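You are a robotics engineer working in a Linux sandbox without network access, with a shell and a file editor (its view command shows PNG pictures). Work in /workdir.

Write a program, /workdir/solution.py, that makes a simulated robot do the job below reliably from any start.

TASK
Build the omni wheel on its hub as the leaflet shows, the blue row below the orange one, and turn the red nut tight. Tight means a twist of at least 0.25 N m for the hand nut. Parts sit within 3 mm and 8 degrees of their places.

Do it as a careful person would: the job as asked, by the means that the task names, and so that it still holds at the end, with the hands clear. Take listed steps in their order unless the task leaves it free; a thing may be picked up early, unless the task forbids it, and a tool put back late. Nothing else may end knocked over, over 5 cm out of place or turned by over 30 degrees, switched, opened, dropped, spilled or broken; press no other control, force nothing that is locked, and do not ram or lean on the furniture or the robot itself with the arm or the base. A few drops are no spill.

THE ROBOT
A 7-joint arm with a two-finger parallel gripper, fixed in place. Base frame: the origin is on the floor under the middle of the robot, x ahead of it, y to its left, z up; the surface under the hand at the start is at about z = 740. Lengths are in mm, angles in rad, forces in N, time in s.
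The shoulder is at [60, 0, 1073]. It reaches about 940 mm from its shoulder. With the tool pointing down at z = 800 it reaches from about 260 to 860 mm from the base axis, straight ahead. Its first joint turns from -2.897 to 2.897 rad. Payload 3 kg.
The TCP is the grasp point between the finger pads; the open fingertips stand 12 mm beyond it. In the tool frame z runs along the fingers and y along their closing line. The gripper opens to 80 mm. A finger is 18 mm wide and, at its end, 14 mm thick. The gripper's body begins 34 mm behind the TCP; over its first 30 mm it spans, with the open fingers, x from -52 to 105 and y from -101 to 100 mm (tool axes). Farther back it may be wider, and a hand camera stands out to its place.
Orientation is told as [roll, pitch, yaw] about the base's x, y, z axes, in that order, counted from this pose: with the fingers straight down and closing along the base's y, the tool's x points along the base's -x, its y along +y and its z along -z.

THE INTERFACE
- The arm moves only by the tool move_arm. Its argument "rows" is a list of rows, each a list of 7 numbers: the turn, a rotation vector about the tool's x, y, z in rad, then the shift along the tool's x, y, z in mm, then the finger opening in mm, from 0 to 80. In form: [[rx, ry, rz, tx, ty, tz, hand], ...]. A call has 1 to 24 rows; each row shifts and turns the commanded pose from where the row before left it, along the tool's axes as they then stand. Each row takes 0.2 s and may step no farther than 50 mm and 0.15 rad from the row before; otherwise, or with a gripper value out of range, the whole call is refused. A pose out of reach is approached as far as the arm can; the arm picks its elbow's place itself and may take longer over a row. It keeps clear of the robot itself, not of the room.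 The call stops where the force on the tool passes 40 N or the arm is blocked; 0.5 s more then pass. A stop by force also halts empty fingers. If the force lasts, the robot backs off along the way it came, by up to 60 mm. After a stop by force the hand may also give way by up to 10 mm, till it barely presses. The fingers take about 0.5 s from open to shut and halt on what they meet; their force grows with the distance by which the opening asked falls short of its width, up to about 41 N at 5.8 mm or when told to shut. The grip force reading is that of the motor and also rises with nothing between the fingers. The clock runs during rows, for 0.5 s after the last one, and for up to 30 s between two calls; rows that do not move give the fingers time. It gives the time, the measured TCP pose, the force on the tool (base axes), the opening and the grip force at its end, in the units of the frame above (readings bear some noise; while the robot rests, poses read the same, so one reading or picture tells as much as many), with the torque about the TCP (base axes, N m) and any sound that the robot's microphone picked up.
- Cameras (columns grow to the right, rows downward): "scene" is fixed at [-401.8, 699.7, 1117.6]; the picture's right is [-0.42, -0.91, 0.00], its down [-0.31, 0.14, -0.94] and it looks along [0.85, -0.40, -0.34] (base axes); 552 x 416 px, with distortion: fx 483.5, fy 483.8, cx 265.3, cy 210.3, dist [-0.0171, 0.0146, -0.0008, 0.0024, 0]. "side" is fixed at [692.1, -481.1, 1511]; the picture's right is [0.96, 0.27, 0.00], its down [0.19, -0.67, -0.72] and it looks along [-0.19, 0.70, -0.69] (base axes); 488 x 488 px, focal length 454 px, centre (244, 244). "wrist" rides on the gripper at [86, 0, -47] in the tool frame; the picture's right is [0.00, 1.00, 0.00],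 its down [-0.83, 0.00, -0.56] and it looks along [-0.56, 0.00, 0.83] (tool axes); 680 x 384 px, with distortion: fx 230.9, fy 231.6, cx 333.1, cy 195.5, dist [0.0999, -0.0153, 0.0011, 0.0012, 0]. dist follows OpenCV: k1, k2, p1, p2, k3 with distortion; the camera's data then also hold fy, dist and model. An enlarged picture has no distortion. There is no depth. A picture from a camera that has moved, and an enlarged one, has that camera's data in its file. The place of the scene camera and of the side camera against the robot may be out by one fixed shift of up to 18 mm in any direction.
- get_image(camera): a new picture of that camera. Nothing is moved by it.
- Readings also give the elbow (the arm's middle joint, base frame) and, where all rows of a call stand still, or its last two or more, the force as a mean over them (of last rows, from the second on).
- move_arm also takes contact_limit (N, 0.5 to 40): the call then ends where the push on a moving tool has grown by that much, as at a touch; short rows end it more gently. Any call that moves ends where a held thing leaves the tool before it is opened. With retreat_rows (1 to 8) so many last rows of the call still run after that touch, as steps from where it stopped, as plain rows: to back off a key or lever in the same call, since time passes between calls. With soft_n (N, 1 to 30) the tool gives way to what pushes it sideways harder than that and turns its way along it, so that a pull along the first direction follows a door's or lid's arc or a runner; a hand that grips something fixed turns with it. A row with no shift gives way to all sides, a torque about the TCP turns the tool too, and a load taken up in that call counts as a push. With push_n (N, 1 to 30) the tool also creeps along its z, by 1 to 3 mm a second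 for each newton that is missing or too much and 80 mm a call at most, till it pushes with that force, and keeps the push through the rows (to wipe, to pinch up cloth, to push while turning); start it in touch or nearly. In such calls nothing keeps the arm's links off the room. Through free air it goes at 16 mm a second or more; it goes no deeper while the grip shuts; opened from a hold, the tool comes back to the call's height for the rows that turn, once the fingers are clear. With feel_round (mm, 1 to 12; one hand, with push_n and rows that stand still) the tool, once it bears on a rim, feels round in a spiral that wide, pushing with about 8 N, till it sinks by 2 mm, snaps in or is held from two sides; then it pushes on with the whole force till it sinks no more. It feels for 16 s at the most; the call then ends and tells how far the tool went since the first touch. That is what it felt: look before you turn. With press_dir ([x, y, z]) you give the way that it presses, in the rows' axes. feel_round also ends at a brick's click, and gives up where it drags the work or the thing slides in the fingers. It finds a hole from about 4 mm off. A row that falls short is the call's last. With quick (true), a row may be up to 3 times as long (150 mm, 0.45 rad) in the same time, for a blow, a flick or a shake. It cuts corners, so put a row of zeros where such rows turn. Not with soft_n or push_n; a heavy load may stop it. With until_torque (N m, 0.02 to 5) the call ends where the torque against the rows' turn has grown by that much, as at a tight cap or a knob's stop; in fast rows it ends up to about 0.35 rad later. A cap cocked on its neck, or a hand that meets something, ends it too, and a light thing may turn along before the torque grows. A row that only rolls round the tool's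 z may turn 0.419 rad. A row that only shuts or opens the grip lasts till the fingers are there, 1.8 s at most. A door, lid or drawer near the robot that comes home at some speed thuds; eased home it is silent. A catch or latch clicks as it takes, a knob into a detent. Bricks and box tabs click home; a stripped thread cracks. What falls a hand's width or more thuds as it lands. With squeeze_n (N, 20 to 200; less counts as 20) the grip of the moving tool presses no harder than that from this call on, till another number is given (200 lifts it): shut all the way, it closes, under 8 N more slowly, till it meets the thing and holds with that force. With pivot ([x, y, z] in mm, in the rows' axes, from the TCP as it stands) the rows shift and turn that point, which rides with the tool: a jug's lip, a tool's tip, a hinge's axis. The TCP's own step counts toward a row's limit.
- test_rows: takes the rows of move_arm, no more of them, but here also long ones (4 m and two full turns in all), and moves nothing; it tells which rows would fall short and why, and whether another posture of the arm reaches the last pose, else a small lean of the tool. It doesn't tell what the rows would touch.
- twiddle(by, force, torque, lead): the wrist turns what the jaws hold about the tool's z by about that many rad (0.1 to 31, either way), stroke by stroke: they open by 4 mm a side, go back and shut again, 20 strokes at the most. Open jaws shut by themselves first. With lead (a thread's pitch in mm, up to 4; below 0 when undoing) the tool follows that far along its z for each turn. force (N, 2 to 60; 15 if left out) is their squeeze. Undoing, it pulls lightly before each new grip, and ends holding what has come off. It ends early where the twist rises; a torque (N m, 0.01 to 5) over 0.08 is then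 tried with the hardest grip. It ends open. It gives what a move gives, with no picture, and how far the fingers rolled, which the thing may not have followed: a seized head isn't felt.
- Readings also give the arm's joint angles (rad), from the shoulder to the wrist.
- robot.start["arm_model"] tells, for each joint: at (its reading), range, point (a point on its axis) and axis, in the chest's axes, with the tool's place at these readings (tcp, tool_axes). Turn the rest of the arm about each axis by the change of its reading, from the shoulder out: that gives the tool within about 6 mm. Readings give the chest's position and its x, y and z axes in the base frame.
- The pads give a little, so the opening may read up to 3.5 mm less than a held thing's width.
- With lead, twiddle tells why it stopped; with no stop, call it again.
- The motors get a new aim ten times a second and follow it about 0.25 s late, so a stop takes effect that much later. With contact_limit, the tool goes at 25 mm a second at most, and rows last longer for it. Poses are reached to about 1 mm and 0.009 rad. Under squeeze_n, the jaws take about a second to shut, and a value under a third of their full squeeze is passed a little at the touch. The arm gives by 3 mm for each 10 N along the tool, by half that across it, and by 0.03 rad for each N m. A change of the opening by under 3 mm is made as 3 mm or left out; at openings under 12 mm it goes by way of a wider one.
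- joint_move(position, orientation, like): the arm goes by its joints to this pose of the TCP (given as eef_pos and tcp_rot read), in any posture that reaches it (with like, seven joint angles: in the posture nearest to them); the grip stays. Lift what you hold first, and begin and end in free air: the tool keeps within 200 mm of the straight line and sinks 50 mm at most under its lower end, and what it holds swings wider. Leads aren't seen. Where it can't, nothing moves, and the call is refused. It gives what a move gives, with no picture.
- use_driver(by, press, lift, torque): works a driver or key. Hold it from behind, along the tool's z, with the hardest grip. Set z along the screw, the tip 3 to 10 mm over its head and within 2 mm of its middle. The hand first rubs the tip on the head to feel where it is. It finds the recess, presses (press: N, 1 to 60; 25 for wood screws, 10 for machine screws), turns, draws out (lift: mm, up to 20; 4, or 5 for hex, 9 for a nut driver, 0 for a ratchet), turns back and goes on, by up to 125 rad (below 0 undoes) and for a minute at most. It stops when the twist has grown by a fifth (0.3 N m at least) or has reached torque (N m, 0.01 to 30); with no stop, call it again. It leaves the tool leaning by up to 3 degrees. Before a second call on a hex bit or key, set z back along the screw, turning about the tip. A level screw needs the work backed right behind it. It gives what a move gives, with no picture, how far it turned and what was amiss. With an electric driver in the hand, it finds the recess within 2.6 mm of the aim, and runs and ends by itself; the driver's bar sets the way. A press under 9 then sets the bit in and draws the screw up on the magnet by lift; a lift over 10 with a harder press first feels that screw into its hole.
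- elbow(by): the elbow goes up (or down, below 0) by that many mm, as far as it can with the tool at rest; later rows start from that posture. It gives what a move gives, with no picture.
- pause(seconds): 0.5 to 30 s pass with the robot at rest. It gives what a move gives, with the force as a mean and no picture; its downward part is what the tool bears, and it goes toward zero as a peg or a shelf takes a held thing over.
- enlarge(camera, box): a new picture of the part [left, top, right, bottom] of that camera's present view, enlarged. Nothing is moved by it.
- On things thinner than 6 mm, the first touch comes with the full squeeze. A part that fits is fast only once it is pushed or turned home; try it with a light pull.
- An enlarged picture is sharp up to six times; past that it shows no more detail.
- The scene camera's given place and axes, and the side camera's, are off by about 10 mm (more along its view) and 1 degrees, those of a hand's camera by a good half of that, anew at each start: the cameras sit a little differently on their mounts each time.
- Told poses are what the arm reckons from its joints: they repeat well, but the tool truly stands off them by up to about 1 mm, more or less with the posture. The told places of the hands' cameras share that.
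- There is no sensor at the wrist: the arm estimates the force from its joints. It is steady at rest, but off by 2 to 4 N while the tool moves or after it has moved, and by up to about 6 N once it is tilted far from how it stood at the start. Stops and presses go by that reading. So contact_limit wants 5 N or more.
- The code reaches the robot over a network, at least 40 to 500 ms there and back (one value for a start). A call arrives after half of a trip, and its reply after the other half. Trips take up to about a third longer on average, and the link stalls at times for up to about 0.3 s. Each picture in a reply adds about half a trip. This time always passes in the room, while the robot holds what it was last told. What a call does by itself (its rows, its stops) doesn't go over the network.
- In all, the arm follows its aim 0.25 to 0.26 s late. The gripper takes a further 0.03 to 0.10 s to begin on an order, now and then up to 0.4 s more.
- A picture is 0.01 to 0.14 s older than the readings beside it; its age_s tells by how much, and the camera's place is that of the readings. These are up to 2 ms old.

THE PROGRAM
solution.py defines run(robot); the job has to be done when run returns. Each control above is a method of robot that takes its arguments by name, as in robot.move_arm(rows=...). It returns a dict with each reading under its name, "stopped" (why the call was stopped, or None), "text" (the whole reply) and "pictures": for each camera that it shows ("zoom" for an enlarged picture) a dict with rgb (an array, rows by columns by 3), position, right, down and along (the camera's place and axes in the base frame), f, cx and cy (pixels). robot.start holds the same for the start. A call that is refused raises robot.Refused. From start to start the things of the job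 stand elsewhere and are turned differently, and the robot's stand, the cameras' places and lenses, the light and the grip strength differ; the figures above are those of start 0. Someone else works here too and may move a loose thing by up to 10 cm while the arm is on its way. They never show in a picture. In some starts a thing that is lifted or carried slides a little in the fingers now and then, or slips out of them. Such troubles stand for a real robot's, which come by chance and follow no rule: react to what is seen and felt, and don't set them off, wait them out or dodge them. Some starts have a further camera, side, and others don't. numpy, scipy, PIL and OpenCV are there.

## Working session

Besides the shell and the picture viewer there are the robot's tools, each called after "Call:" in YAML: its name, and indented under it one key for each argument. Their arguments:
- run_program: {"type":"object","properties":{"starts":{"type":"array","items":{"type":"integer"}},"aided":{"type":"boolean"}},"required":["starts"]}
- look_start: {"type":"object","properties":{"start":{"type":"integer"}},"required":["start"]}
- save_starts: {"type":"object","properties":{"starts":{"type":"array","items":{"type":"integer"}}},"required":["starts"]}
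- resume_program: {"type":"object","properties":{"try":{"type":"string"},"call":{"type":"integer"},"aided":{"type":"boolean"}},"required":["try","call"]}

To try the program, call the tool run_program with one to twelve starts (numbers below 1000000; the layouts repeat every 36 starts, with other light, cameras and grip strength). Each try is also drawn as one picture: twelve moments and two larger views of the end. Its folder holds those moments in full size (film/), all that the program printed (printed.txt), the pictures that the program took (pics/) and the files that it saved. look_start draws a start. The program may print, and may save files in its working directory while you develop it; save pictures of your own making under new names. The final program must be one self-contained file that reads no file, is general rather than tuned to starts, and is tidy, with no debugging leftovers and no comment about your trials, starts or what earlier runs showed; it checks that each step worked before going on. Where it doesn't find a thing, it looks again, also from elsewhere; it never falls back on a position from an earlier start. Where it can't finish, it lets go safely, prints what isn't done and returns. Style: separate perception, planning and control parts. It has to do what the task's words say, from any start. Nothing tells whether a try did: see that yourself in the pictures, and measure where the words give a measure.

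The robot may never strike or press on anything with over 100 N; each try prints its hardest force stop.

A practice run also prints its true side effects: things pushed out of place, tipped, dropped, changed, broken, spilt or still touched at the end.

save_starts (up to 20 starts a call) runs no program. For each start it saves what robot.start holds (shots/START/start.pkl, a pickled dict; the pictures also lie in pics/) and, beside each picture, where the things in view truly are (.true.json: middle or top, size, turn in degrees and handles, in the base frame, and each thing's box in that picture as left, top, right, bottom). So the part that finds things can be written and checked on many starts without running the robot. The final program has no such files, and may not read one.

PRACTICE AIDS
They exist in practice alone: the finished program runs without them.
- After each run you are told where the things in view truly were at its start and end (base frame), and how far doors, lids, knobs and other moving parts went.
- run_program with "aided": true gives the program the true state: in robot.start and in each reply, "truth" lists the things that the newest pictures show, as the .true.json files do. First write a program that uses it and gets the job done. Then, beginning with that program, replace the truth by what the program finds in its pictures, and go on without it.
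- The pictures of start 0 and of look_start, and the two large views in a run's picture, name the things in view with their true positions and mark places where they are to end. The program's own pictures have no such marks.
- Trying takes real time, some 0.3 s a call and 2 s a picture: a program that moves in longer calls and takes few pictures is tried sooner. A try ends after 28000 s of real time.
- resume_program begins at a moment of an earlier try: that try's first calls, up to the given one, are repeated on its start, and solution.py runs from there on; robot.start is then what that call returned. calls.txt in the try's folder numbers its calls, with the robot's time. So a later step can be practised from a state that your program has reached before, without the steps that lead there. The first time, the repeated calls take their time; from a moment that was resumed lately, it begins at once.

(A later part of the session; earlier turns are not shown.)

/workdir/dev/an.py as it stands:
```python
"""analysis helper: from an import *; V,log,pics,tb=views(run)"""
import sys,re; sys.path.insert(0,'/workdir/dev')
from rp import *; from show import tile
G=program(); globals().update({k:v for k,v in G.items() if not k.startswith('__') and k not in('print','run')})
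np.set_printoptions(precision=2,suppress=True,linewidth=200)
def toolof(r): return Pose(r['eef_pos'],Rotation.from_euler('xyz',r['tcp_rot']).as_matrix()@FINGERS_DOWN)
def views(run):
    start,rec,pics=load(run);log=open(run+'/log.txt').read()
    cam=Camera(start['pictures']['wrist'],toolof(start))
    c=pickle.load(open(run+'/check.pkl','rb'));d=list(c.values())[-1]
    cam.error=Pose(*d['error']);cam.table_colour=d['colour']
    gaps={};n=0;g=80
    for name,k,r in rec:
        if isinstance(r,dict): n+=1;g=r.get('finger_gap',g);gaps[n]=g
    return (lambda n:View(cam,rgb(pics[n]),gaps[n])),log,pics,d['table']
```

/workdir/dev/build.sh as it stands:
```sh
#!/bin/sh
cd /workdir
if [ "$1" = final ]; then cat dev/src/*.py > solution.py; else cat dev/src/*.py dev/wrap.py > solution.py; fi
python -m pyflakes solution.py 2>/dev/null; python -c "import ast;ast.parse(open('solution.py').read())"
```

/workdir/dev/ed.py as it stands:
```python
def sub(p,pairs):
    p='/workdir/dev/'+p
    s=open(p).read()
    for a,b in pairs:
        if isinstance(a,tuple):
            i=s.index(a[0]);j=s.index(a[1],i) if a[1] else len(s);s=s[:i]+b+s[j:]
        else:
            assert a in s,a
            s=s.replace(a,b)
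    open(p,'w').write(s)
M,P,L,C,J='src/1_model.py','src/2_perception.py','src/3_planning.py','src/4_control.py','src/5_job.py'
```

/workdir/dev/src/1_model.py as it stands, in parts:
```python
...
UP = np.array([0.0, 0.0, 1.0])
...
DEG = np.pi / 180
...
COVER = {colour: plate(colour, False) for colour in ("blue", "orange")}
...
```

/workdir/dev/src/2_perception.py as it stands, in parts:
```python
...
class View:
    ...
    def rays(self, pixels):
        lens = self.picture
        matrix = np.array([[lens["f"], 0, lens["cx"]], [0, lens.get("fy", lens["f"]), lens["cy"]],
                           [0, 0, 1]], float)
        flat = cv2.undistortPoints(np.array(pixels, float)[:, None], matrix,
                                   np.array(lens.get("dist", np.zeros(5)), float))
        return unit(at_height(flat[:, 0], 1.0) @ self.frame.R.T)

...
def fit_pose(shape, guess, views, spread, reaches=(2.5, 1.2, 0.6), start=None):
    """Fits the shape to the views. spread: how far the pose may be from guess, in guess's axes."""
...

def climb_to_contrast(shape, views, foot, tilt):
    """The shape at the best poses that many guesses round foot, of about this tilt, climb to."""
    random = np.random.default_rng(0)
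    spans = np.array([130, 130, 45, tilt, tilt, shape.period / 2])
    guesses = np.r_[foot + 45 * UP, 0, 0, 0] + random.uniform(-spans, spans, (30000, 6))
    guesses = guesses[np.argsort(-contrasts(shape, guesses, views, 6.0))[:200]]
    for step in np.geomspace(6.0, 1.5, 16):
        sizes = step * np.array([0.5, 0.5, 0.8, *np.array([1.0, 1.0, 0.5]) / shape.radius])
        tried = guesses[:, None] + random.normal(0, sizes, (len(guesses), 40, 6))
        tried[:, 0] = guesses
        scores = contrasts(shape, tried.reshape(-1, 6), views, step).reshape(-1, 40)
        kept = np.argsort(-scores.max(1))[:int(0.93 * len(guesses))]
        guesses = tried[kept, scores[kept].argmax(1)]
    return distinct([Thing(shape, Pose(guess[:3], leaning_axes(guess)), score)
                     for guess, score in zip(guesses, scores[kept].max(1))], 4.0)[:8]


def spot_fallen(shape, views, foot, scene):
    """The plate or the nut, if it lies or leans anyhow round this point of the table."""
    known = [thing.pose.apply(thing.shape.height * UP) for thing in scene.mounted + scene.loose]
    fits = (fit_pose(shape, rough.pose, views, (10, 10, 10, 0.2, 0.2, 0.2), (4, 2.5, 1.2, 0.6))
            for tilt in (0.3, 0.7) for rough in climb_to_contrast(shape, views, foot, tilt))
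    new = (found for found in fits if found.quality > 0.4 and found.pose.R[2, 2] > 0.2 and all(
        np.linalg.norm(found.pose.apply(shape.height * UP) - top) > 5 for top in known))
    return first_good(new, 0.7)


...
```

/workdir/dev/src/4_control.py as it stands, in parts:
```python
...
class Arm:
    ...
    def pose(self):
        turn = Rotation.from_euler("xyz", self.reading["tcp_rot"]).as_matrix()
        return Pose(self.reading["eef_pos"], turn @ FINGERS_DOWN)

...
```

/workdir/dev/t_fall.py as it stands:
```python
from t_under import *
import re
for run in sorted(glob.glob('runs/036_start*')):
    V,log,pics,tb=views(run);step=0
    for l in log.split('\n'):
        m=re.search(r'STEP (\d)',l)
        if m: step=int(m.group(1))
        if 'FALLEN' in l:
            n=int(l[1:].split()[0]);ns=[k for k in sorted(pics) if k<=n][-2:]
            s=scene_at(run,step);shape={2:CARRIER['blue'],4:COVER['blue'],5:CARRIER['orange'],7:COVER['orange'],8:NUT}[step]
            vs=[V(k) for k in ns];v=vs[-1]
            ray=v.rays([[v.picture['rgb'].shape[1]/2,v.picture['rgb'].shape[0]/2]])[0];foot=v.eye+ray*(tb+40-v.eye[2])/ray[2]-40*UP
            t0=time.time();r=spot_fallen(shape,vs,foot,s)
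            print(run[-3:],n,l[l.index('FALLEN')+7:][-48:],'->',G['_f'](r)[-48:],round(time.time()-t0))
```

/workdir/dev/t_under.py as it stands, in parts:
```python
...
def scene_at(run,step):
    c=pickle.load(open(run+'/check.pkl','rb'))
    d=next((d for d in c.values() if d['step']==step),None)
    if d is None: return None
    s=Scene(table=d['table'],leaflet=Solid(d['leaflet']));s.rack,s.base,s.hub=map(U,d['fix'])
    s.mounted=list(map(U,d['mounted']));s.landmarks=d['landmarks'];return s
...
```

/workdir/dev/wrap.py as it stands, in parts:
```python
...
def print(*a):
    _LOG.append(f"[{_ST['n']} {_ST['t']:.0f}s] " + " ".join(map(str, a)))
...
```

```bash
cd /workdir && cat > dev/t_336.py <<'E'
from t_under import *
run='runs/037_start336'
V,log,pics,tb=views(run);s=scene_at(run,7);shape=COVER['orange']
for n in (721,798):
    ns=[k for k in sorted(pics) if k<=n][-2:]
    vs=[V(k) for k in ns];v=vs[-1]
    ray=v.rays([[v.picture['rgb'].shape[1]/2,v.picture['rgb'].shape[0]/2]])[0];foot=v.eye+ray*(tb+40-v.eye[2])/ray[2]-40*UP
    print(ns,foot)
    for tilt in (0.3,0.7,1.0):
        t0=time.time()
        for rough in climb_to_contrast(shape,vs,foot,tilt)[:4]:
            f=fit_pose(shape, rough.pose, vs, (10, 10, 10, 0.2, 0.2, 0.2), (4, 2.5, 1.2, 0.6))
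            print(tilt,round(rough.quality,2),rough.pose.p,round(rough.pose.tilt/DEG),'->',f.pose.p,round(f.pose.tilt/DEG),round(f.quality,2))
        print(time.time()-t0)
E
cd dev && cd .. && python dev/t_336.py
```

```text
[718, 721] [440.89 461.09 740.6 ]
0.3 0.53 [469.33 414.66 805.58] 0 -> [469.8  414.5  802.56] 1 0.77
2.921973466873169
0.7 0.52 [469.17 414.6  804.61] 2 -> [469.8  414.52 802.56] 1 0.74
3.0571863651275635
1.0 0.53 [469.11 414.73 805.72] 1 -> [469.8  414.51 802.57] 1 0.77
2.755495309829712
[795, 798] [474.32 416.98 740.6 ]
0.3 0.5 [469.15 415.09 805.01] 1 -> [469.88 414.46 802.8 ] 0 0.74
2.8682861328125
0.7 0.5 [468.96 414.68 805.26] 2 -> [469.87 414.46 802.83] 0 0.74
2.9835855960845947
1.0 0.5 [469.5  414.86 805.28] 1 -> [469.87 414.46 802.82] 0 0.75
1.0 0.38 [383.01 507.35 778.34] 32 -> [384.09 506.75 779.76] 32 0.83
2.8997983932495117
```

```bash
cd /workdir && cp -r dev/src dev/src_bak30 && cat > dev/e60.py <<'E'
from ed import *
sub(P,[('''def climb_to_contrast(shape, views, foot, tilt):
    """The shape at the best poses that many guesses round foot, of about this tilt, climb to."""
    random = np.random.default_rng(0)
    spans = np.array([130, 130, 45, tilt, tilt, shape.period / 2])
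    guesses = np.r_[foot + 45 * UP, 0, 0, 0] + random.uniform(-spans, spans, (30000, 6))
    guesses''','''def scatter_guesses(shape, foot, hub):
    """Sets of guesses round foot: nearly level, leaning, and leaning beside the wheel alone."""
    random = np.random.default_rng(0)
    for tilt, margin in ((0.3, 0.0), (0.7, 0.0), (0.7, 70.0)):
        spans = np.array([130, 130, 45, tilt, tilt, shape.period / 2])
        guesses = np.r_[foot + 45 * UP, 0, 0, 0] + random.uniform(-spans, spans, (30000, 6))
        yield guesses[np.linalg.norm(guesses[:, :2] - hub[:2], axis=1) >= margin]


def climb_to_contrast(shape, views, guesses):
    """The shape at the best poses that the guesses climb to."""
    random = np.random.default_rng(0)
    guesses'''),
('''            for tilt in (0.3, 0.7) for rough in climb_to_contrast(shape, views, foot, tilt))''',
'''            for guesses in scatter_guesses(shape, foot, scene.hub.pose.p)
            for rough in climb_to_contrast(shape, views, guesses))''')])
E
cd dev && python e60.py && cd .. && sh dev/build.sh && sed -i "s#runs/036_start\*#runs/03[67]_start*#" dev/t_fall.py && time python dev/t_fall.py
```

```text
336 378 er [361.1 500.9 764.6] yaw 24.8 tilt 19.8 q 0.92 -> 361.07 500.95 764.58] yaw -36.9 tilt 19.8 q 0.91 6
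336 439 ier [416.2 524.6 771.4] yaw 7.3 tilt 23.9 q 0.86 ->  [416.24 524.6  771.38] yaw 7.3 tilt 23.9 q 0.88 3
336 761 t [506.9 246.9 750.8] yaw -28.3 tilt 34.1 q 0.87 ->  [506.93 246.95 750.81] yaw 4.3 tilt 34.1 q 0.78 5
336 776 None -> 506.54 247.38 750.74] yaw -29.8 tilt 33.8 q 0.62 15
336 794 None -> 506.71 247.03 751.42] yaw -28.7 tilt 33.7 q 0.62 15
336 871 None -> None 15
337 132 ier [353.9 383.3 759.2] yaw 1.6 tilt 14.3 q 0.91 ->  [353.83 383.26 759.13] yaw 1.6 tilt 14.2 q 0.93 3
337 385 None -> 353.68 441.1  776.2 ] yaw -33.4 tilt 28.8 q 0.85 3
337 478 None -> 354.31 441.2  776.14] yaw -33.3 tilt 28.8 q 0.86 6
338 310 ver [319.4 403.  795.5] yaw 23.6 tilt 3.0 q 0.90 ->  [319.44 402.98 795.55] yaw 23.6 tilt 3.0 q 0.91 3
339 514 ier [460.1 416.9 771.1] yaw 2.8 tilt 24.4 q 0.78 ->  [460.14 416.86 771.1 ] yaw 2.8 tilt 24.4 q 0.76 3
339 812 r [481.  342.5 826.1] yaw -12.6 tilt 18.4 q 0.71 -> 481.02 342.52 826.1 ] yaw -12.6 tilt 18.4 q 0.71 6
340 161 r [409.6 -10.7 758.6] yaw -23.5 tilt 14.7 q 0.88 -> [409.58 -10.71 758.61] yaw 37.3 tilt 14.7 q 0.91 3
340 486 er [467.4  13.8 795. ] yaw -26.3 tilt 5.3 q 0.83 -> [467.37  13.83 794.94] yaw -26.3 tilt 5.3 q 0.84 3
341 165 None -> None 10
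341 252 None -> None 10
336 434 ier [416.4 536.2 768.4] yaw 3.7 tilt 21.8 q 0.88 ->  [416.37 536.21 768.37] yaw 3.7 tilt 21.8 q 0.89 3
336 721 None -> [384.15 506.64 779.83] yaw 41.9 tilt 32.1 q 0.85 9
336 798 None -> 384.07 506.75 779.75] yaw -15.1 tilt 32.0 q 0.80 9
337 447 er [434.7 378.  809.4] yaw -15.3 tilt 9.4 q 0.73 -> [434.71 377.98 809.41] yaw -15.3 tilt 9.4 q 0.74 3
337 723 r [424.7 394.1 832.7] yaw -10.8 tilt 21.3 q 0.73 -> 424.67 394.11 832.66] yaw -10.8 tilt 21.3 q 0.75 3
337 818 nut [453.3 342.8 820.7] yaw 6.2 tilt 2.7 q 0.62 -> [452.88 343.85 819.13] yaw -23.3 tilt 2.6 q 0.55 14
340 127 er [437.7   7.9 790.9] yaw 32.7 tilt 42.1 q 0.71 -> [437.73   7.86 790.99] yaw 32.7 tilt 42.1 q 0.73 3
342 730 nut [452.4 258.6 820.8] yaw 9.3 tilt 3.8 q 0.59 -> [452.43 258.6  820.74] yaw -19.8 tilt 3.4 q 0.60 15
343 421 r [349.1 415.4 770.9] yaw -13.6 tilt 23.1 q 0.72 -> 349.08 415.4  770.92] yaw -13.6 tilt 23.2 q 0.72 4
343 763 nut [450.6 273.  819.2] yaw 9.7 tilt 4.0 q 0.67 -> t [450.53 273.06 819.29] yaw 9.9 tilt 4.2 q 0.65 15
344 359 r [273.6 450.9 769.3] yaw -29.0 tilt 23.2 q 0.82 -> 273.61 450.95 769.21] yaw -29.0 tilt 23.2 q 0.83 3
344 452 er [320.9 489.1 771.5] yaw -0.3 tilt 24.6 q 0.70 -> [320.93 489.09 771.47] yaw -0.3 tilt 24.6 q 0.73 3
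real	3m16.140s
user	2m52.645s
sys	0m28.722s
```

```bash
cd /workdir && cat dev/resume.py dev/xone.py; sed -n 700,708p runs/037_start336/calls.txt | cut -c1-150
```

```text
# resume.py RUNDIR STEP : builds solution.py to go on from that step; prints the call number
import sys,pickle,base64,glob,os
c=pickle.load(open(sys.argv[1]+'/check.pkl','rb'));n=[k for k,d in c.items() if d['step']==int(sys.argv[2])][0]
src=''.join(open(f).read() for f in sorted(glob.glob('/workdir/dev/src/*.py')))+open('/workdir/dev/wrap.py').read()
src+=f"\nimport base64\nRESUME=_pk.loads(base64.b64decode({base64.b64encode(pickle.dumps(c[n]))!r}))\n"
if len(sys.argv)>3: src+=open(sys.argv[3]).read()
open('/workdir/solution.py','w').write(src);print('call',n)

_old_steps = _steps
_steps = lambda a: _old_steps(a)[:RESUME["step"] + 1]
700 914.4 s test_rows
701 919.1 s move_arm
702 920.2 s move_arm
703 921.3 s move_arm
704 922.8 s move_arm
705 923.9 s move_arm
706 925.4 s move_arm
707 925.7 s test_rows
708 926.8 s move_arm
```

```bash
cd /workdir && python dev/resume.py runs/037_start336 7
```

```text
call 670
```

Call:
resume_program:
  try: "037_start336"
  call: 706

```text
start 336: the program ran to its end; ended at 1272 s after 174 calls; force stops 0; side effects: none; picture: runs/038_start336/film.png
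truly, at the start (base frame, mm): slotted carrier middle [284.0, 439.0, 747.0], turned -47.0 degrees; wheel roller middle [396.0, 327.0, 751.0], turned -60.0 degrees; wheel roller middle [871.0, 151.0, 751.0], turned 14.0 degrees; wheel roller middle [534.0, 220.0, 755.0], turned -141.0 degrees; wheel roller middle [753.0, 296.0, 751.0], turned -101.0 degrees; wheel roller middle [862.0, 56.0, 751.0], turned -100.0 degrees; wheel roller middle [522.0, 305.0, 751.0], turned -140.0 degrees; plain cover middle [160.0, 647.0, 744.0], turned -59.0 degrees; slotted carrier middle [400.0, 572.0, 747.0], turned -129.0 degrees; wheel roller middle [441.0, 153.0, 751.0], turned 100.0 degrees; wheel roller middle [825.0, 203.0, 751.0], turned -110.0 degrees; wheel roller middle [584.0, 31.0, 751.0], turned -173.0 degrees; wheel roller middle [626.0, 423.0, 751.0], turned 33.0 degrees; wheel roller middle [396.0, 212.0, 751.0], turned -142.0 degrees; wheel roller middle [454.0, 251.0, 751.0], turned 33.0 degrees; plain cover middle [275.0, 803.0, 744.0], turned -139.0 degrees
truly, at the end (base frame, mm): slotted carrier middle [471.0, 413.0, 781.0], turned -46.0 degrees; wheel roller middle [533.0, 429.0, 785.0], turned -76.0 degrees; wheel roller middle [408.0, 430.0, 808.0], turned 74.0 degrees; wheel roller middle [486.0, 351.0, 808.0], turned -166.0 degrees; wheel roller middle [515.0, 367.0, 785.0], turned -136.0 degrees; wheel roller middle [425.0, 368.0, 808.0], turned -46.0 degrees; wheel roller middle [454.0, 476.0, 808.0], turned -166.0 degrees; plain cover middle [471.0, 413.0, 792.0], turned -166.0 degrees; slotted carrier middle [470.0, 414.0, 804.0], turned -166.0 degrees; wheel roller middle [452.0, 352.0, 785.0], turned 163.0 degrees; wheel roller middle [516.0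, 459.0, 808.0], turned -46.0 degrees; wheel roller middle [533.0, 397.0, 808.0], turned -106.0 degrees; wheel roller middle [489.0, 476.0, 785.0], turned -16.0 degrees; wheel roller middle [408.0, 397.0, 785.0], turned -76.0 degrees; wheel roller middle [425.0, 460.0, 785.0], turned 44.0 degrees; plain cover middle [470.0, 414.0, 815.0], turned -106.0 degrees
[172 1271s] The wheel is built and its nut is tight.
```

```bash
cd /workdir && sh dev/build.sh final && awk 'length>100' solution.py | wc -l && python - <<'E'
import ast,re
src=open('solution.py').read();t=ast.parse(src)
names=[]
for n in ast.walk(t):
    if isinstance(n,(ast.FunctionDef,ast.ClassDef)): names.append(n.name)
for n in t.body:
    if isinstance(n,ast.Assign):
        for x in ast.walk(n.targets[0]):
            if isinstance(x,ast.Name): names.append(x.id)
print([n for n in names if len(re.findall(r'\b'+n+r'\b',src))<2])
print(re.findall(r'.*(?:print\(|open\(|_G\b|TODO|debug).*',src))
E
cat dev/src/1_model.py
```

```text
0
['__matmul__']
['                print(f"Trying again: {mishap}.")', '                print(f"Trying again: {mishap}.")', '                print(f"Trying again: {mishap}.")', '            print(f"Stopped at {name}: {reason}.")', '            print("Not done: " + ", ".join(name for name, _ in steps[done:]) + ".")', '        print("The wheel is built and its nut is tight.")']
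"""Builds the omni wheel on its hub in the leaflet's order and turns the nut tight.

Blue carrier, six rollers, blue cover, orange carrier, six rollers, orange cover, red nut.
The file has five parts: the models of the things, perception, planning, control, and the job.
Lengths are in mm, angles in rad, and poses in the base frame unless said otherwise.
"""
import contextlib
import copy
import functools
import heapq
import itertools
from dataclasses import dataclass, field, replace

import cv2
import numpy as np
from scipy.optimize import least_squares
from scipy.spatial import ConvexHull, QhullError
from scipy.spatial.transform import Rotation

# ======================================================================================
# Models: geometry, and the shapes of the things
# ======================================================================================

UP = np.array([0.0, 0.0, 1.0])
FINGERS_DOWN = np.diag([-1.0, 1.0, -1.0])
SECTOR = np.pi / 3
DEG = np.pi / 180

TABLE_GUESS = 740.0
PLATE_RADIUS = 74.4
CORE_WIDTH = 58.2                  # across the flats between a plate's spokes
NECK_RADIUS, NECK_WIDTH = 40.5, 13.5
SLOT_RADIUS, SLOT_SINK = 65.0, 2.7  # a seated roller's axis: from the hub, below the carrier's top
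ROLLER_RADIUS = 10.9
FLANGE_HEIGHT = 34.0               # over the table
HEX_LENGTH, SHAFT_LENGTH = 40.5, 63.3  # over the flange
ROW_GAP = 1.0                      # between the blue cover and the orange carrier
TIGHT = 0.25                       # the nut's least twist, in N m
LEAFLET_WIDTH, LEAFLET_HEIGHT = 420.0, 285.0

SHOULDER = np.array([60.0, 0.0, 1073.0])
UPPER_ARM, FOREARM, WRIST_BACK, WRIST_OFFSET = 326.6, 392.8, 207.0, 88.0


def rot(axis, angle):
    """The matrix of a turn about "x", "y" or "z"."""
    i, j = {"x": (1, 2), "y": (2, 0), "z": (0, 1)}[axis]
    matrix = np.eye(3)
    matrix[i, i] = matrix[j, j] = np.cos(angle)
    matrix[j, i], matrix[i, j] = np.sin(angle), -np.sin(angle)
    return matrix


def from_rotvec(vector):
    return Rotation.from_rotvec(vector).as_matrix()


def to_rotvec(matrix):
    return Rotation.from_matrix(matrix).as_rotvec()


def unit(vectors):
    return vectors / np.maximum(np.linalg.norm(vectors, axis=-1, keepdims=True), 1e-9)


def wrap(angle, period=2 * np.pi):
    return (angle + period / 2) % period - period / 2


def both_ways(*values):
    return sorted({sign * value for value in values for sign in (1, -1)}, key=abs)


def flat_distance(a, b):
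    return float(np.hypot(a[0] - b[0], a[1] - b[1]))


class Pose:
    """A place p and axes R (as columns)."""

    def __init__(self, p=(0, 0, 0), R=None):
        self.p = np.array(p, float)
        self.R = np.eye(3) if R is None else np.array(R, float)

    @classmethod
    def level(cls, x, y, z, yaw):
        return cls((x, y, z), rot("z", yaw))

    def __matmul__(self, other):
        return Pose(self.apply(other.p), self.R @ other.R)

    def apply(self, points):
        return np.asarray(points) @ self.R.T + self.p

    def inv(self):
        return Pose(-self.R.T @ self.p, self.R.T)

    def raised(self, height):
        return Pose(self.p + height * UP, self.R)

    def along(self, x=0.0, y=0.0, z=0.0):
        return self @ Pose((x, y, z))

    def turned(self, axis, angle):
        return Pose(self.p, self.R @ rot(axis, angle))

    @property
    def yaw(self):
        return float(np.arctan2(self.R[1, 0], self.R[0, 0]))

    @property
    def tilt(self):
        return float(np.arccos(min(1.0, abs(self.R[2, 2]))))


def regular(count, radius, phase=0.0):
    angles = phase + np.arange(count) * 2 * np.pi / count
    return np.c_[np.cos(angles), np.sin(angles)] * np.reshape(radius, (-1, 1))


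def hexagon(across_flats, phase=0.0):
    """A hexagon with a flat that faces the angle phase."""
    return regular(6, across_flats / np.sqrt(3), phase + SECTOR / 2)


def rectangle(half_x, half_y, y=0.0):
    return np.array([[1, -1], [1, 1], [-1, 1], [-1, -1]]) * [half_x, half_y] + [0.0, y]


def at_height(outline, z):
    return np.c_[outline, np.full(len(outline), z)]


def extrude(outline, bottom, top):
    return np.vstack([at_height(outline, bottom), at_height(outline, top)])


def turn_outline(outline, angle):
    return outline @ rot("z", angle)[:2, :2].T


def spoke_from_half(half):
    """Completes a spoke's outline by mirroring it about the spoke's axis, 30 degrees from x."""
    mirrored = turn_outline(np.array(half) * [1, -1], SECTOR)
    return np.vstack([half, mirrored[::-1]])


def finger_boxes(opening):
    """The fingers' tips and roots as pairs of opposite corners, in the tool's frame."""
    boxes = []
    for side in (1, -1):
        for inner, outer, half, back, front in ((0, 14, 9, -10, 12), (2, 26, 10.5, -34, -10)):
            ys = sorted(side * (opening / 2 + y) for y in (inner, outer))
            boxes.append((np.array([-half, ys[0], back]), np.array([half, ys[1], front])))
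    return boxes


class Solid:
    """A convex body, as the planes that bound it."""

    def __init__(self, corners, planes=None):
        self.corners = corners
        if planes is None:
            planes = np.unique(ConvexHull(corners).equations.round(4), axis=0)
        self.planes = planes
        self.low, self.high = corners.min(0), corners.max(0)

    def placed(self, pose):
        normals = self.planes[:, :3] @ pose.R.T
        return Solid(pose.apply(self.corners), np.c_[normals, self.planes[:, 3] - normals @ pose.p])

    def distance(self, points):
        """The least distance of the points from the body, below 0 inside; never too large."""
        return float((points @ self.planes[:, :3].T + self.planes[:, 3]).max(1).min())


class Prism:
    """A thing with a flat top and upright sides, its origin in the middle of its underside.

    rings are the top's outlines, holes running clockwise; shade names the picture channel
    in which the top is brighter than what lies beside it. rest is the origin's height over what
    the thing lies on, and least_seen the number of outline points that a good fit needs.
    """

    def __init__(self, rings, height, shade, solids, period, wall=None, spacing=4.0):
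        self.rings, self.height, self.shade, self.period = rings, height, shade, period
        self.solids = [Solid(corners) for corners in solids]
        self.wall = wall or height
        self.rest, self.least_seen, self.hole_phase = 0.0, 20, 0.0
        self.radius = max(np.linalg.norm(ring, axis=1).max() for ring in rings)
        points, tangents = [], []
        for ring in rings:
            for a, b in zip(ring, np.roll(ring, -1, 0)):
                count = max(1, int(round(np.linalg.norm(b - a) / spacing)))
                points += [a + (b - a) * (i + 0.5) / count for i in range(count)]
                tangents += [unit(b - a)] * count
        self.points = at_height(np.array(points), height)
        self.tangents = at_height(np.array(tangents), 0.0)
        self.outward = np.cross(self.tangents, UP)
        self.cloud = np.vstack([self.points, self.points * [1, 1, 0]])

    def contour(self, eye):
        """Edge points, tangents, outward normals, and how wide the side below each shows."""
        facing = (unit(eye - self.points) * self.outward).sum(1)
        return self.points, self.tangents, self.outward, self.wall * np.maximum(facing, 0)


class Barrel:
    """A roller, its origin in its middle and its axle along x."""

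    shade, period, rest, height, radius = "dark", np.pi, ROLLER_RADIUS, 0.0, 25.0
    least_seen = 60

    def __init__(self):
        stations = np.linspace(-17.9, 17.9, 15)
        radii = ROLLER_RADIUS - 2.15 * (stations / 18) ** 2
        self.skin = self._revolve([-18.9, *stations, 18.9], [7.2, *radii, 7.2], 60)
        self.rings = [np.vstack([np.c_[stations, -radii], np.c_[stations, radii][::-1]])]
        body = self._revolve(stations[::7], radii[::7] + [1.3, 0.5, 1.3], 8)
        axle = self._revolve([-25, 25], [2, 2], 4)
        self.solids = [Solid(body), Solid(axle)]
        self.cloud = np.vstack([self._revolve(stations, radii, 12), axle])

    @staticmethod
    def _revolve(stations, radii, count):
        return np.vstack([np.c_[np.full(count, s), regular(count, r)]
                          for s, r in zip(stations, radii)])

    def contour(self, eye, count=90):
        """The outline as it is seen from eye; see Prism.contour."""
        sight = unit(-eye)
        right = unit(np.cross(sight, [0.1, 0.99, 0.1] if abs(sight[1]) < 0.8 else UP))
        rays = self.skin - eye
        flat = np.c_[rays @ right, rays @ np.cross(sight, right)] / (rays @ sight)[:, None]
        order = cv2.convexHull((flat * 1000).astype(np.float32), returnPoints=False).ravel()
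        order = np.r_[order, order[0]]
        run = np.r_[0, np.cumsum(np.linalg.norm(np.diff(flat[order], axis=0), axis=1))]
        marks = (np.arange(count) + 0.5) * run[-1] / count
        piece = np.searchsorted(run, marks) - 1
        a, b = self.skin[order[piece]], self.skin[order[piece + 1]]
        points = a + (b - a) * ((marks - run[piece]) / np.diff(run)[piece])[:, None]
        outward = unit(np.cross(b - a, points - eye))
        outward *= np.sign((outward * points).sum(1, keepdims=True))
        return points, unit(b - a), outward, np.zeros(count)


class HeldBarrel(Barrel):
    """A roller in the fingers: its outline shows a little wider, and so does the end of its pin."""

    def contour(self, eye, count=90):
        ring = np.c_[np.zeros(24), regular(24, 1.0)]
        end = 2.0 * ring + [24.7 * np.sign(eye[0]), 0, 0]
        pin = end, np.cross(ring, [1, 0, 0]), -ring, np.zeros(24)
        points, *rest = (np.concatenate(pair) for pair in zip(super().contour(eye, count), pin))
        return 1.01 * points, *rest


def plate(colour, slotted):
    """A carrier or cover. Its x runs through a gap; at hole_phase its hole has a flat."""
    side = [(29.1, 9.1), (47.65, 19.95)]
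    slot = [(62.65, 19.95), (62.65, 25.9), (67.45, 25.9), (67.45, 19.95)]
    rim = [(71.55, 19.95), (69.97, 25.85), (64.5, 37.1)]
    spoke = spoke_from_half(side + slot * slotted + rim)
    height, hole_phase = (13.6 if slotted else 8.6), (0.0 if colour == "blue" else SECTOR / 2)
    pieces = [hexagon(CORE_WIDTH)] + [turn_outline(spoke_from_half(half), k * SECTOR)
                                      for half in (side, side[1:] + rim) for k in range(6)]
    rings = [np.vstack([turn_outline(spoke, k * SECTOR) for k in range(6)]),
             hexagon(24.5, hole_phase)[::-1]]
    shape = Prism(rings, height, colour, [extrude(p, 0, height) for p in pieces], SECTOR)
    shape.hole_phase = hole_phase
    return shape


ROLLER, HELD_ROLLER = Barrel(), HeldBarrel()
CARRIER = {colour: plate(colour, True) for colour in ("blue", "orange")}
COVER = {colour: plate(colour, False) for colour in ("blue", "orange")}
NUT = Prism([regular(72, 21.28 + 0.62 * np.cos(np.arange(72) * SECTOR)), regular(32, 10.6)[::-1]],
            16.0, "red", [extrude(regular(12, 22.0), 0, 16)], np.pi / 6)
HUB = Prism([hexagon(44.5)], 0.0, "bright",
            [extrude(hexagon(24.2), 0, HEX_LENGTH + 5), extrude(regular(10, 10.3), 0, SHAFT_LENGTH),
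             extrude(regular(12, 33.0), -FLANGE_HEIGHT, 0)], SECTOR, wall=0.1, spacing=2.0)
BASE_FLOOR, RACK_FLOOR = 8.0, 4.0
HUB_BASE = Prism([rectangle(44.5, 59.5)], 6.0, "dark", [extrude(rectangle(45, 60), 0, BASE_FLOOR)],
                 np.pi)
RAIL_PLACES, RAIL_HEIGHT = (-90, -45, -22.5, 22.5, 45, 90), 17.4
RAILS = [rectangle(96, 2, y) for y in RAIL_PLACES]
RACK_TRAY = Prism([rectangle(100, 100)], RACK_FLOOR, "grey", [], np.pi)
RACK = Prism(RAILS, RAIL_HEIGHT, "bright", [extrude(rail, 0, RAIL_HEIGHT) for rail in RAILS]
             + [extrude(*RACK_TRAY.rings, 0, RACK_FLOOR)], np.pi, RAIL_HEIGHT - RACK_FLOOR, 8.0)


@dataclass(eq=False)
class Thing:
    """Something that was seen: its shape, its pose and how well the two fit the picture."""
    shape: object
    pose: Pose
    quality: float = 0.0
    view: object = None

    def solids(self):
        return [solid.placed(self.pose) for solid in self.shape.solids]

    def cloud(self):
        return self.pose.apply(self.shape.cloud)

    def become(self, other):
        vars(self).update(vars(other))

    def is_under(self, point, margin=0.0):
        """Whether the point lies over the box that bounds the thing."""
        outside = np.abs(self.pose.inv().apply(point)) - self.shape.cloud.max(0)
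        return bool(outside[:2].max() < margin)

    @property
    def range(self):
        """From how far it was seen."""
        return float(np.linalg.norm(self.pose.p - self.view.eye)) if self.view else 0.0


def roller_seat(carrier, slot):
    """The pose of a roller that lies in one of the carrier's six pairs of slots."""
    return carrier.pose.turned("z", slot * SECTOR) @ Pose(
        (SLOT_RADIUS, 0, carrier.shape.height - SLOT_SINK), rot("z", np.pi / 2))


def best_of(things):
    return max(things, key=lambda thing: thing.quality, default=None)


def solids_of(things):
    return [solid for thing in things if thing is not None for solid in thing.solids()]


@dataclass
class Scene:
    """All that is known of the bench."""
    table: float = TABLE_GUESS
    leaflet: Solid = None
    rack: Thing = None
    base: Thing = None
    hub: Thing = None
    loose: list = field(default_factory=list)
    mounted: list = field(default_factory=list)
    landmarks: list = field(default_factory=list)   # points known to lie on the table
    taken: list = field(default_factory=list)       # spots where something unseen was felt

    def in_rack(self, point):
        return self.rack is not None and self.rack.is_under(point)

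    def floor(self, point):
        """The height of the table, or of the rack or the hub's base on it, under the point."""
        for fixture, height, margin in ((self.rack, RACK_FLOOR, 0.0), (self.base, BASE_FLOOR, 4.0)):
            if fixture is not None and fixture.is_under(point, margin):
                return self.table + height
        return self.table
```

```bash
cd /workdir && cat dev/src/4_control.py; sed -n 1,134p dev/src/5_job.py
```

```text
# ======================================================================================
# Control: the arm, the fingers and the camera
# ======================================================================================

class Mishap(Exception):
    """A step went wrong in a way that another try may mend."""


class GiveUp(Exception):
    """The job can't be finished."""


class Arm:
    """Moves the tool to poses in the base frame, keeping count of the pose last commanded."""

    def __init__(self, robot):
        self.robot, self.reading = robot, robot.start
        self.aim, self.opening = self.pose, 80.0
        self.camera = Camera(robot.start["pictures"]["wrist"], self.pose)

    @property
    def pose(self):
        turn = Rotation.from_euler("xyz", self.reading["tcp_rot"]).as_matrix()
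        return Pose(self.reading["eef_pos"], turn @ FINGERS_DOWN)

    @property
    def gap(self):
        return float(self.reading["finger_gap"])

    @property
    def torque(self):
        """The twist on the tool about the vertical."""
        return float(self.reading["moment"][2])

    @property
    def is_contorted(self):
        """Whether the wrist or the shoulder has flipped over, which costs much of the reach."""
        _, _, upper_arm, _, forearm, wrist, _ = self.reading["joint angles"]
        return abs(upper_arm) > 2.0 or (abs(forearm) > 1.6 and wrist < 0)

    def _rows(self, poses):
        steps = [a.inv() @ b for a, b in zip([self.aim] + poses, poses)]
        opening = np.clip(self.opening, 0, 80)
        return [np.r_[to_rotvec(step.R), step.p, opening].tolist() for step in steps]

    def _track(self, aim):
        """Takes the pose read for the one commanded, where they differ by more than noise."""
        pose = self.pose
        off = np.abs(pose.p - aim.p) > 0.75
        askew = np.linalg.norm(to_rotvec(pose.R @ aim.R.T)) > 0.011
        self.aim = Pose(np.where(off, pose.p, aim.p), pose.R if askew else aim.R)

    def can_follow(self, waypoints):
        try:
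            return "fall short" not in self.robot.test_rows(rows=self._rows(waypoints))["text"]
        except self.robot.Refused:
            return False

    def follow(self, waypoints, step=48.0, **options):
        """Goes through the waypoints in straight lines. Gives whether it got to the last."""
        poses = [pose for a, b in zip([self.aim] + waypoints, waypoints)
                 for pose in between(a, b, step, 0.145)] + waypoints[-1:]
        for first in range(0, len(poses), 24):
            batch = poses[first:first + 24]
            self.reading = self.robot.move_arm(rows=self._rows(batch), **options)
            if self.reading["stopped"] or np.linalg.norm(self.pose.p - batch[-1].p) > 12:
                self.aim = self.pose
                return False
            self.aim = batch[-1]
        self._track(self.aim)
        return True

    def move(self, *waypoints, step=48.0):
        """A move through free air."""
        if not self.follow(list(waypoints), step):
            raise Mishap(f"a move was cut short ({self.reading['stopped']})")

    def settle(self, pose, leeway=0.7):
        """A short move, repeated for what is left of it while the tool ends off the pose."""
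        for _ in range(3):
            self.move(pose, step=15.0)
            self.aim = self.pose
            if flat_distance(self.aim.p, pose.p) < leeway:
                break

    def swing(self, path):
        """Goes through these joint angles, as far as the robot agrees to."""
        with contextlib.suppress(self.robot.Refused):
            for angles in path:
                pose = tool_by_joints(self.robot.start, angles)
                turn = Rotation.from_matrix(pose.R @ FINGERS_DOWN.T).as_euler("xyz")
                self.reading = self.robot.joint_move(
                    position=pose.p.tolist(), orientation=turn.tolist(), like=angles.tolist())
        self.aim = self.pose

    def feel(self, pose, force=8.0):
        """A slow move that ends at a touch. Gives how far from the pose it ended."""
        self.follow([pose], 5.0, contact_limit=force)
        return float(np.linalg.norm(self.pose.p - pose.p))

    def press(self, force):
        """Creeps along the tool till it pushes with this force. Gives whether it came to rest."""
        for _ in range(5):
            before = self.pose.p
            self.reading = self.robot.move_arm(rows=self._rows([self.aim] * 10), push_n=force)
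            self.aim = self.pose
            if np.linalg.norm(self.pose.p - before) < 0.25:
                return True
        return False

    def feel_round(self, width, force):
        """Feels round on a rim for the way in, and pushes on till the tool sinks no more."""
        self.reading = self.robot.move_arm(rows=self._rows([self.aim] * 10), push_n=force,
                                           feel_round=width)
        self.aim = self.pose

    def fingers(self, opening):
        self.opening = opening
        self.reading = self.robot.move_arm(rows=self._rows([self.aim] * 2))

    def spin(self, turn, torque):
        """Turns what is between the fingers, stroke by stroke. Gives whether the twist rose."""
        self.reading = self.robot.twiddle(by=turn, torque=torque, lead=0.01)
        self.aim, self.opening = self.pose, self.gap
        return bool(self.reading["stopped"])

    def twist(self, turn, torque):
        """One slow stroke about the tool's z. Gives whether the twist rose to the torque."""
        stroke = between(self.aim, self.aim.turned("z", turn), 1.0, turn / 23)
        self.follow(stroke, until_torque=torque)
        return "torque" in (self.reading["stopped"] or "")

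    def look(self):
        picture = self.robot.get_image(camera="wrist")["pictures"]["wrist"]
        return View(self.camera, picture, self.gap)

    def zoom(self, points):
        """An enlarged picture of the points."""
        box = self.camera.box_around(self.pose, points)
        if box is None:
            return self.look()
        picture = self.robot.enlarge(camera="wrist", box=box)["pictures"]["zoom"]
        return View(self.camera, picture, self.gap)


# ======================================================================================
# The job
# ======================================================================================

UNSOLVABLE = ValueError, QhullError, cv2.error  # what geometry raises where a view shows too little


def surround(thing, margin):
    """Points round a thing, to frame a picture of it."""
    offsets = margin * np.vstack([np.eye(3), -np.eye(3)])
    return np.vstack([thing.cloud() + offset for offset in offsets])


class Bench:
    """Finds things on the bench, picks them up and lays them down."""

    def __init__(self, arm):
        self.arm, self.scene = arm, Scene()
        self.held = None    # the thing in the fingers, in the tool's frame
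        self.grasp = None
        self.last_place = {}    # by shape: where to begin a search
        self.setbacks = []      # places where a pick came to nothing

    # ---- Getting about ----

    def way_to(self, goal, opening=None):
        """A clear way that the arm can follow, or None."""
        load = self.held and self.held.cloud()
        route = plan_route(self.scene, self.arm.aim, goal, opening or self.arm.gap, load)
        return route if route and self.arm.can_follow(route) else None

    def go_to_first(self, options, pose_of=lambda option: option, opening_of=lambda option: None):
        """Goes to the pose of the first option that can be reached, and gives that option."""
        for again, some in enumerate(itertools.tee(itertools.islice(options, 12))):
            if again or self.arm.is_contorted:
                self.unwind()
            for option in some:
                route = self.way_to(pose_of(option), opening_of(option))
                if route:
                    self.arm.opening = opening_of(option) or self.arm.opening
                    self.arm.move(*route)
                    return option
        raise Mishap("there is no clear way")

    def unwind(self):
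        """Goes back to the plain posture by the joints, after rising as far as that needs."""
        arm, load = self.arm, self.held and self.held.cloud()
        for _ in range(5):
            angles = arm.reading["joint angles"]
            path = plan_unwinding(self.scene, arm.robot.start, angles, arm.gap, load)
            if path is not None:
                return arm.swing(path)
            higher = arm.aim.raised(45)
            if self.way_to(higher) is None:
                break
            arm.move(higher)

    def go_and_face(self, point, distance, like=None):
        looks = plan_looks(self.scene, self.arm.camera.mount, point, distance, like or self.arm.aim)
        self.go_to_first(looks, opening_of=lambda _: 80.0)

    def observe(self, point, distance=230.0, like=None):
        """Looks at the point and brings the scene up to date."""
        self.go_and_face(point, distance, like)
        view = self.arm.look()
        update_scene(self.scene, view)
        return view

    # ---- Taking stock ----

    def survey(self):
        """Finds the fixtures and the loose parts, and calibrates the camera on the way."""
        scene, views = self.scene, self.overlook()
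        plates = plates_in(views, scene)
        plate, sightings, more = self.calibrate_on(plates, 230, 70)
        scene.table = self.feel_table(plate)
        calibrate(self.arm.camera, sightings, scene.table)
        views = refreshed(views + more)
        scene.leaflet = find_leaflet(views, scene.table, 4.0) or scene.leaflet
        scene.base = spot_base(views, scene) or scene.base
        scene.rack = spot_rack(views, scene)
        self.find_hub()
        for view in views:
            update_scene(scene, view, 750.0)
        for thing in [scene.base, scene.rack, *scene.loose]:
            if thing is not None and (thing.shape is not ROLLER or thing.quality > 0.92):
                scene.landmarks += list(thing.cloud()[::5])

    def overlook(self):
        """Finds the leaflet and the hub's base from over all that stands there. Gives the views."""
        arm, scene, views = self.arm, self.scene, []
        arm.camera.error, scene.leaflet = Pose(), None
        for bearings in ((-0.7, 0.0, 0.7, 1.4), (1.05, 0.35, -0.35, -1.05)):
            poses = survey_poses(scene.table, bearings)
            for pose in poses[::-1] if bearing(arm.aim.p) > 0.35 else poses:
                arm.move(*sweep(arm.aim, pose))
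                views.append(arm.look())
            plates = plates_in(views, scene)
            if plates:
                arm.camera.table_colour = table_colour(views, plates)
                views += self.calibrate_on(plates, 420, 340)[2]
                scene.leaflet = find_leaflet(refreshed(views), scene.table, 7.0)
                scene.base = spot_base(views, scene)
            if scene.leaflet and scene.base:
                break
        if scene.base is None:
            raise Mishap("the hub and its plates aren't in sight")
        return views

    def calibrate_on(self, plates, high, low):
        """Measures the camera's mount on a plate. Gives that, its sightings and the wide views."""
        arm, scene = self.arm, self.scene
        plate, poses = plan_calibration(scene, plates, high, low)
        views, closeups = [], []
        for pose in poses:
            self.go_to_first([pose])
            if pose.p[2] > scene.table + 200:
                views.append(arm.look())
                plate = min(spot_plates(views[-1], scene, plate.shape.shade) or [plate],
                            key=lambda rough, near=plate: flat_distance(rough.pose.p, near.pose.p))
            closeups.append((plate, arm.zoom(surround(plate, 20))))
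        sightings = sight_plate(closeups) if closeups else []
        if len(sightings) < 4:
            raise Mishap("the camera couldn't be calibrated")
        plate = calibrate(arm.camera, sightings, scene.table)
        if max(np.linalg.norm(thing.pose.p - plate.pose.p) for thing in sightings) > 3:
            raise Mishap("the plate moved while the camera was calibrated on it")
        return plate, sightings, views

    def feel_table(self, plate):
        """The table's height, by a touch on the plate that lies on it."""
        arm, reach = self.arm, plate.shape.height + 12
```

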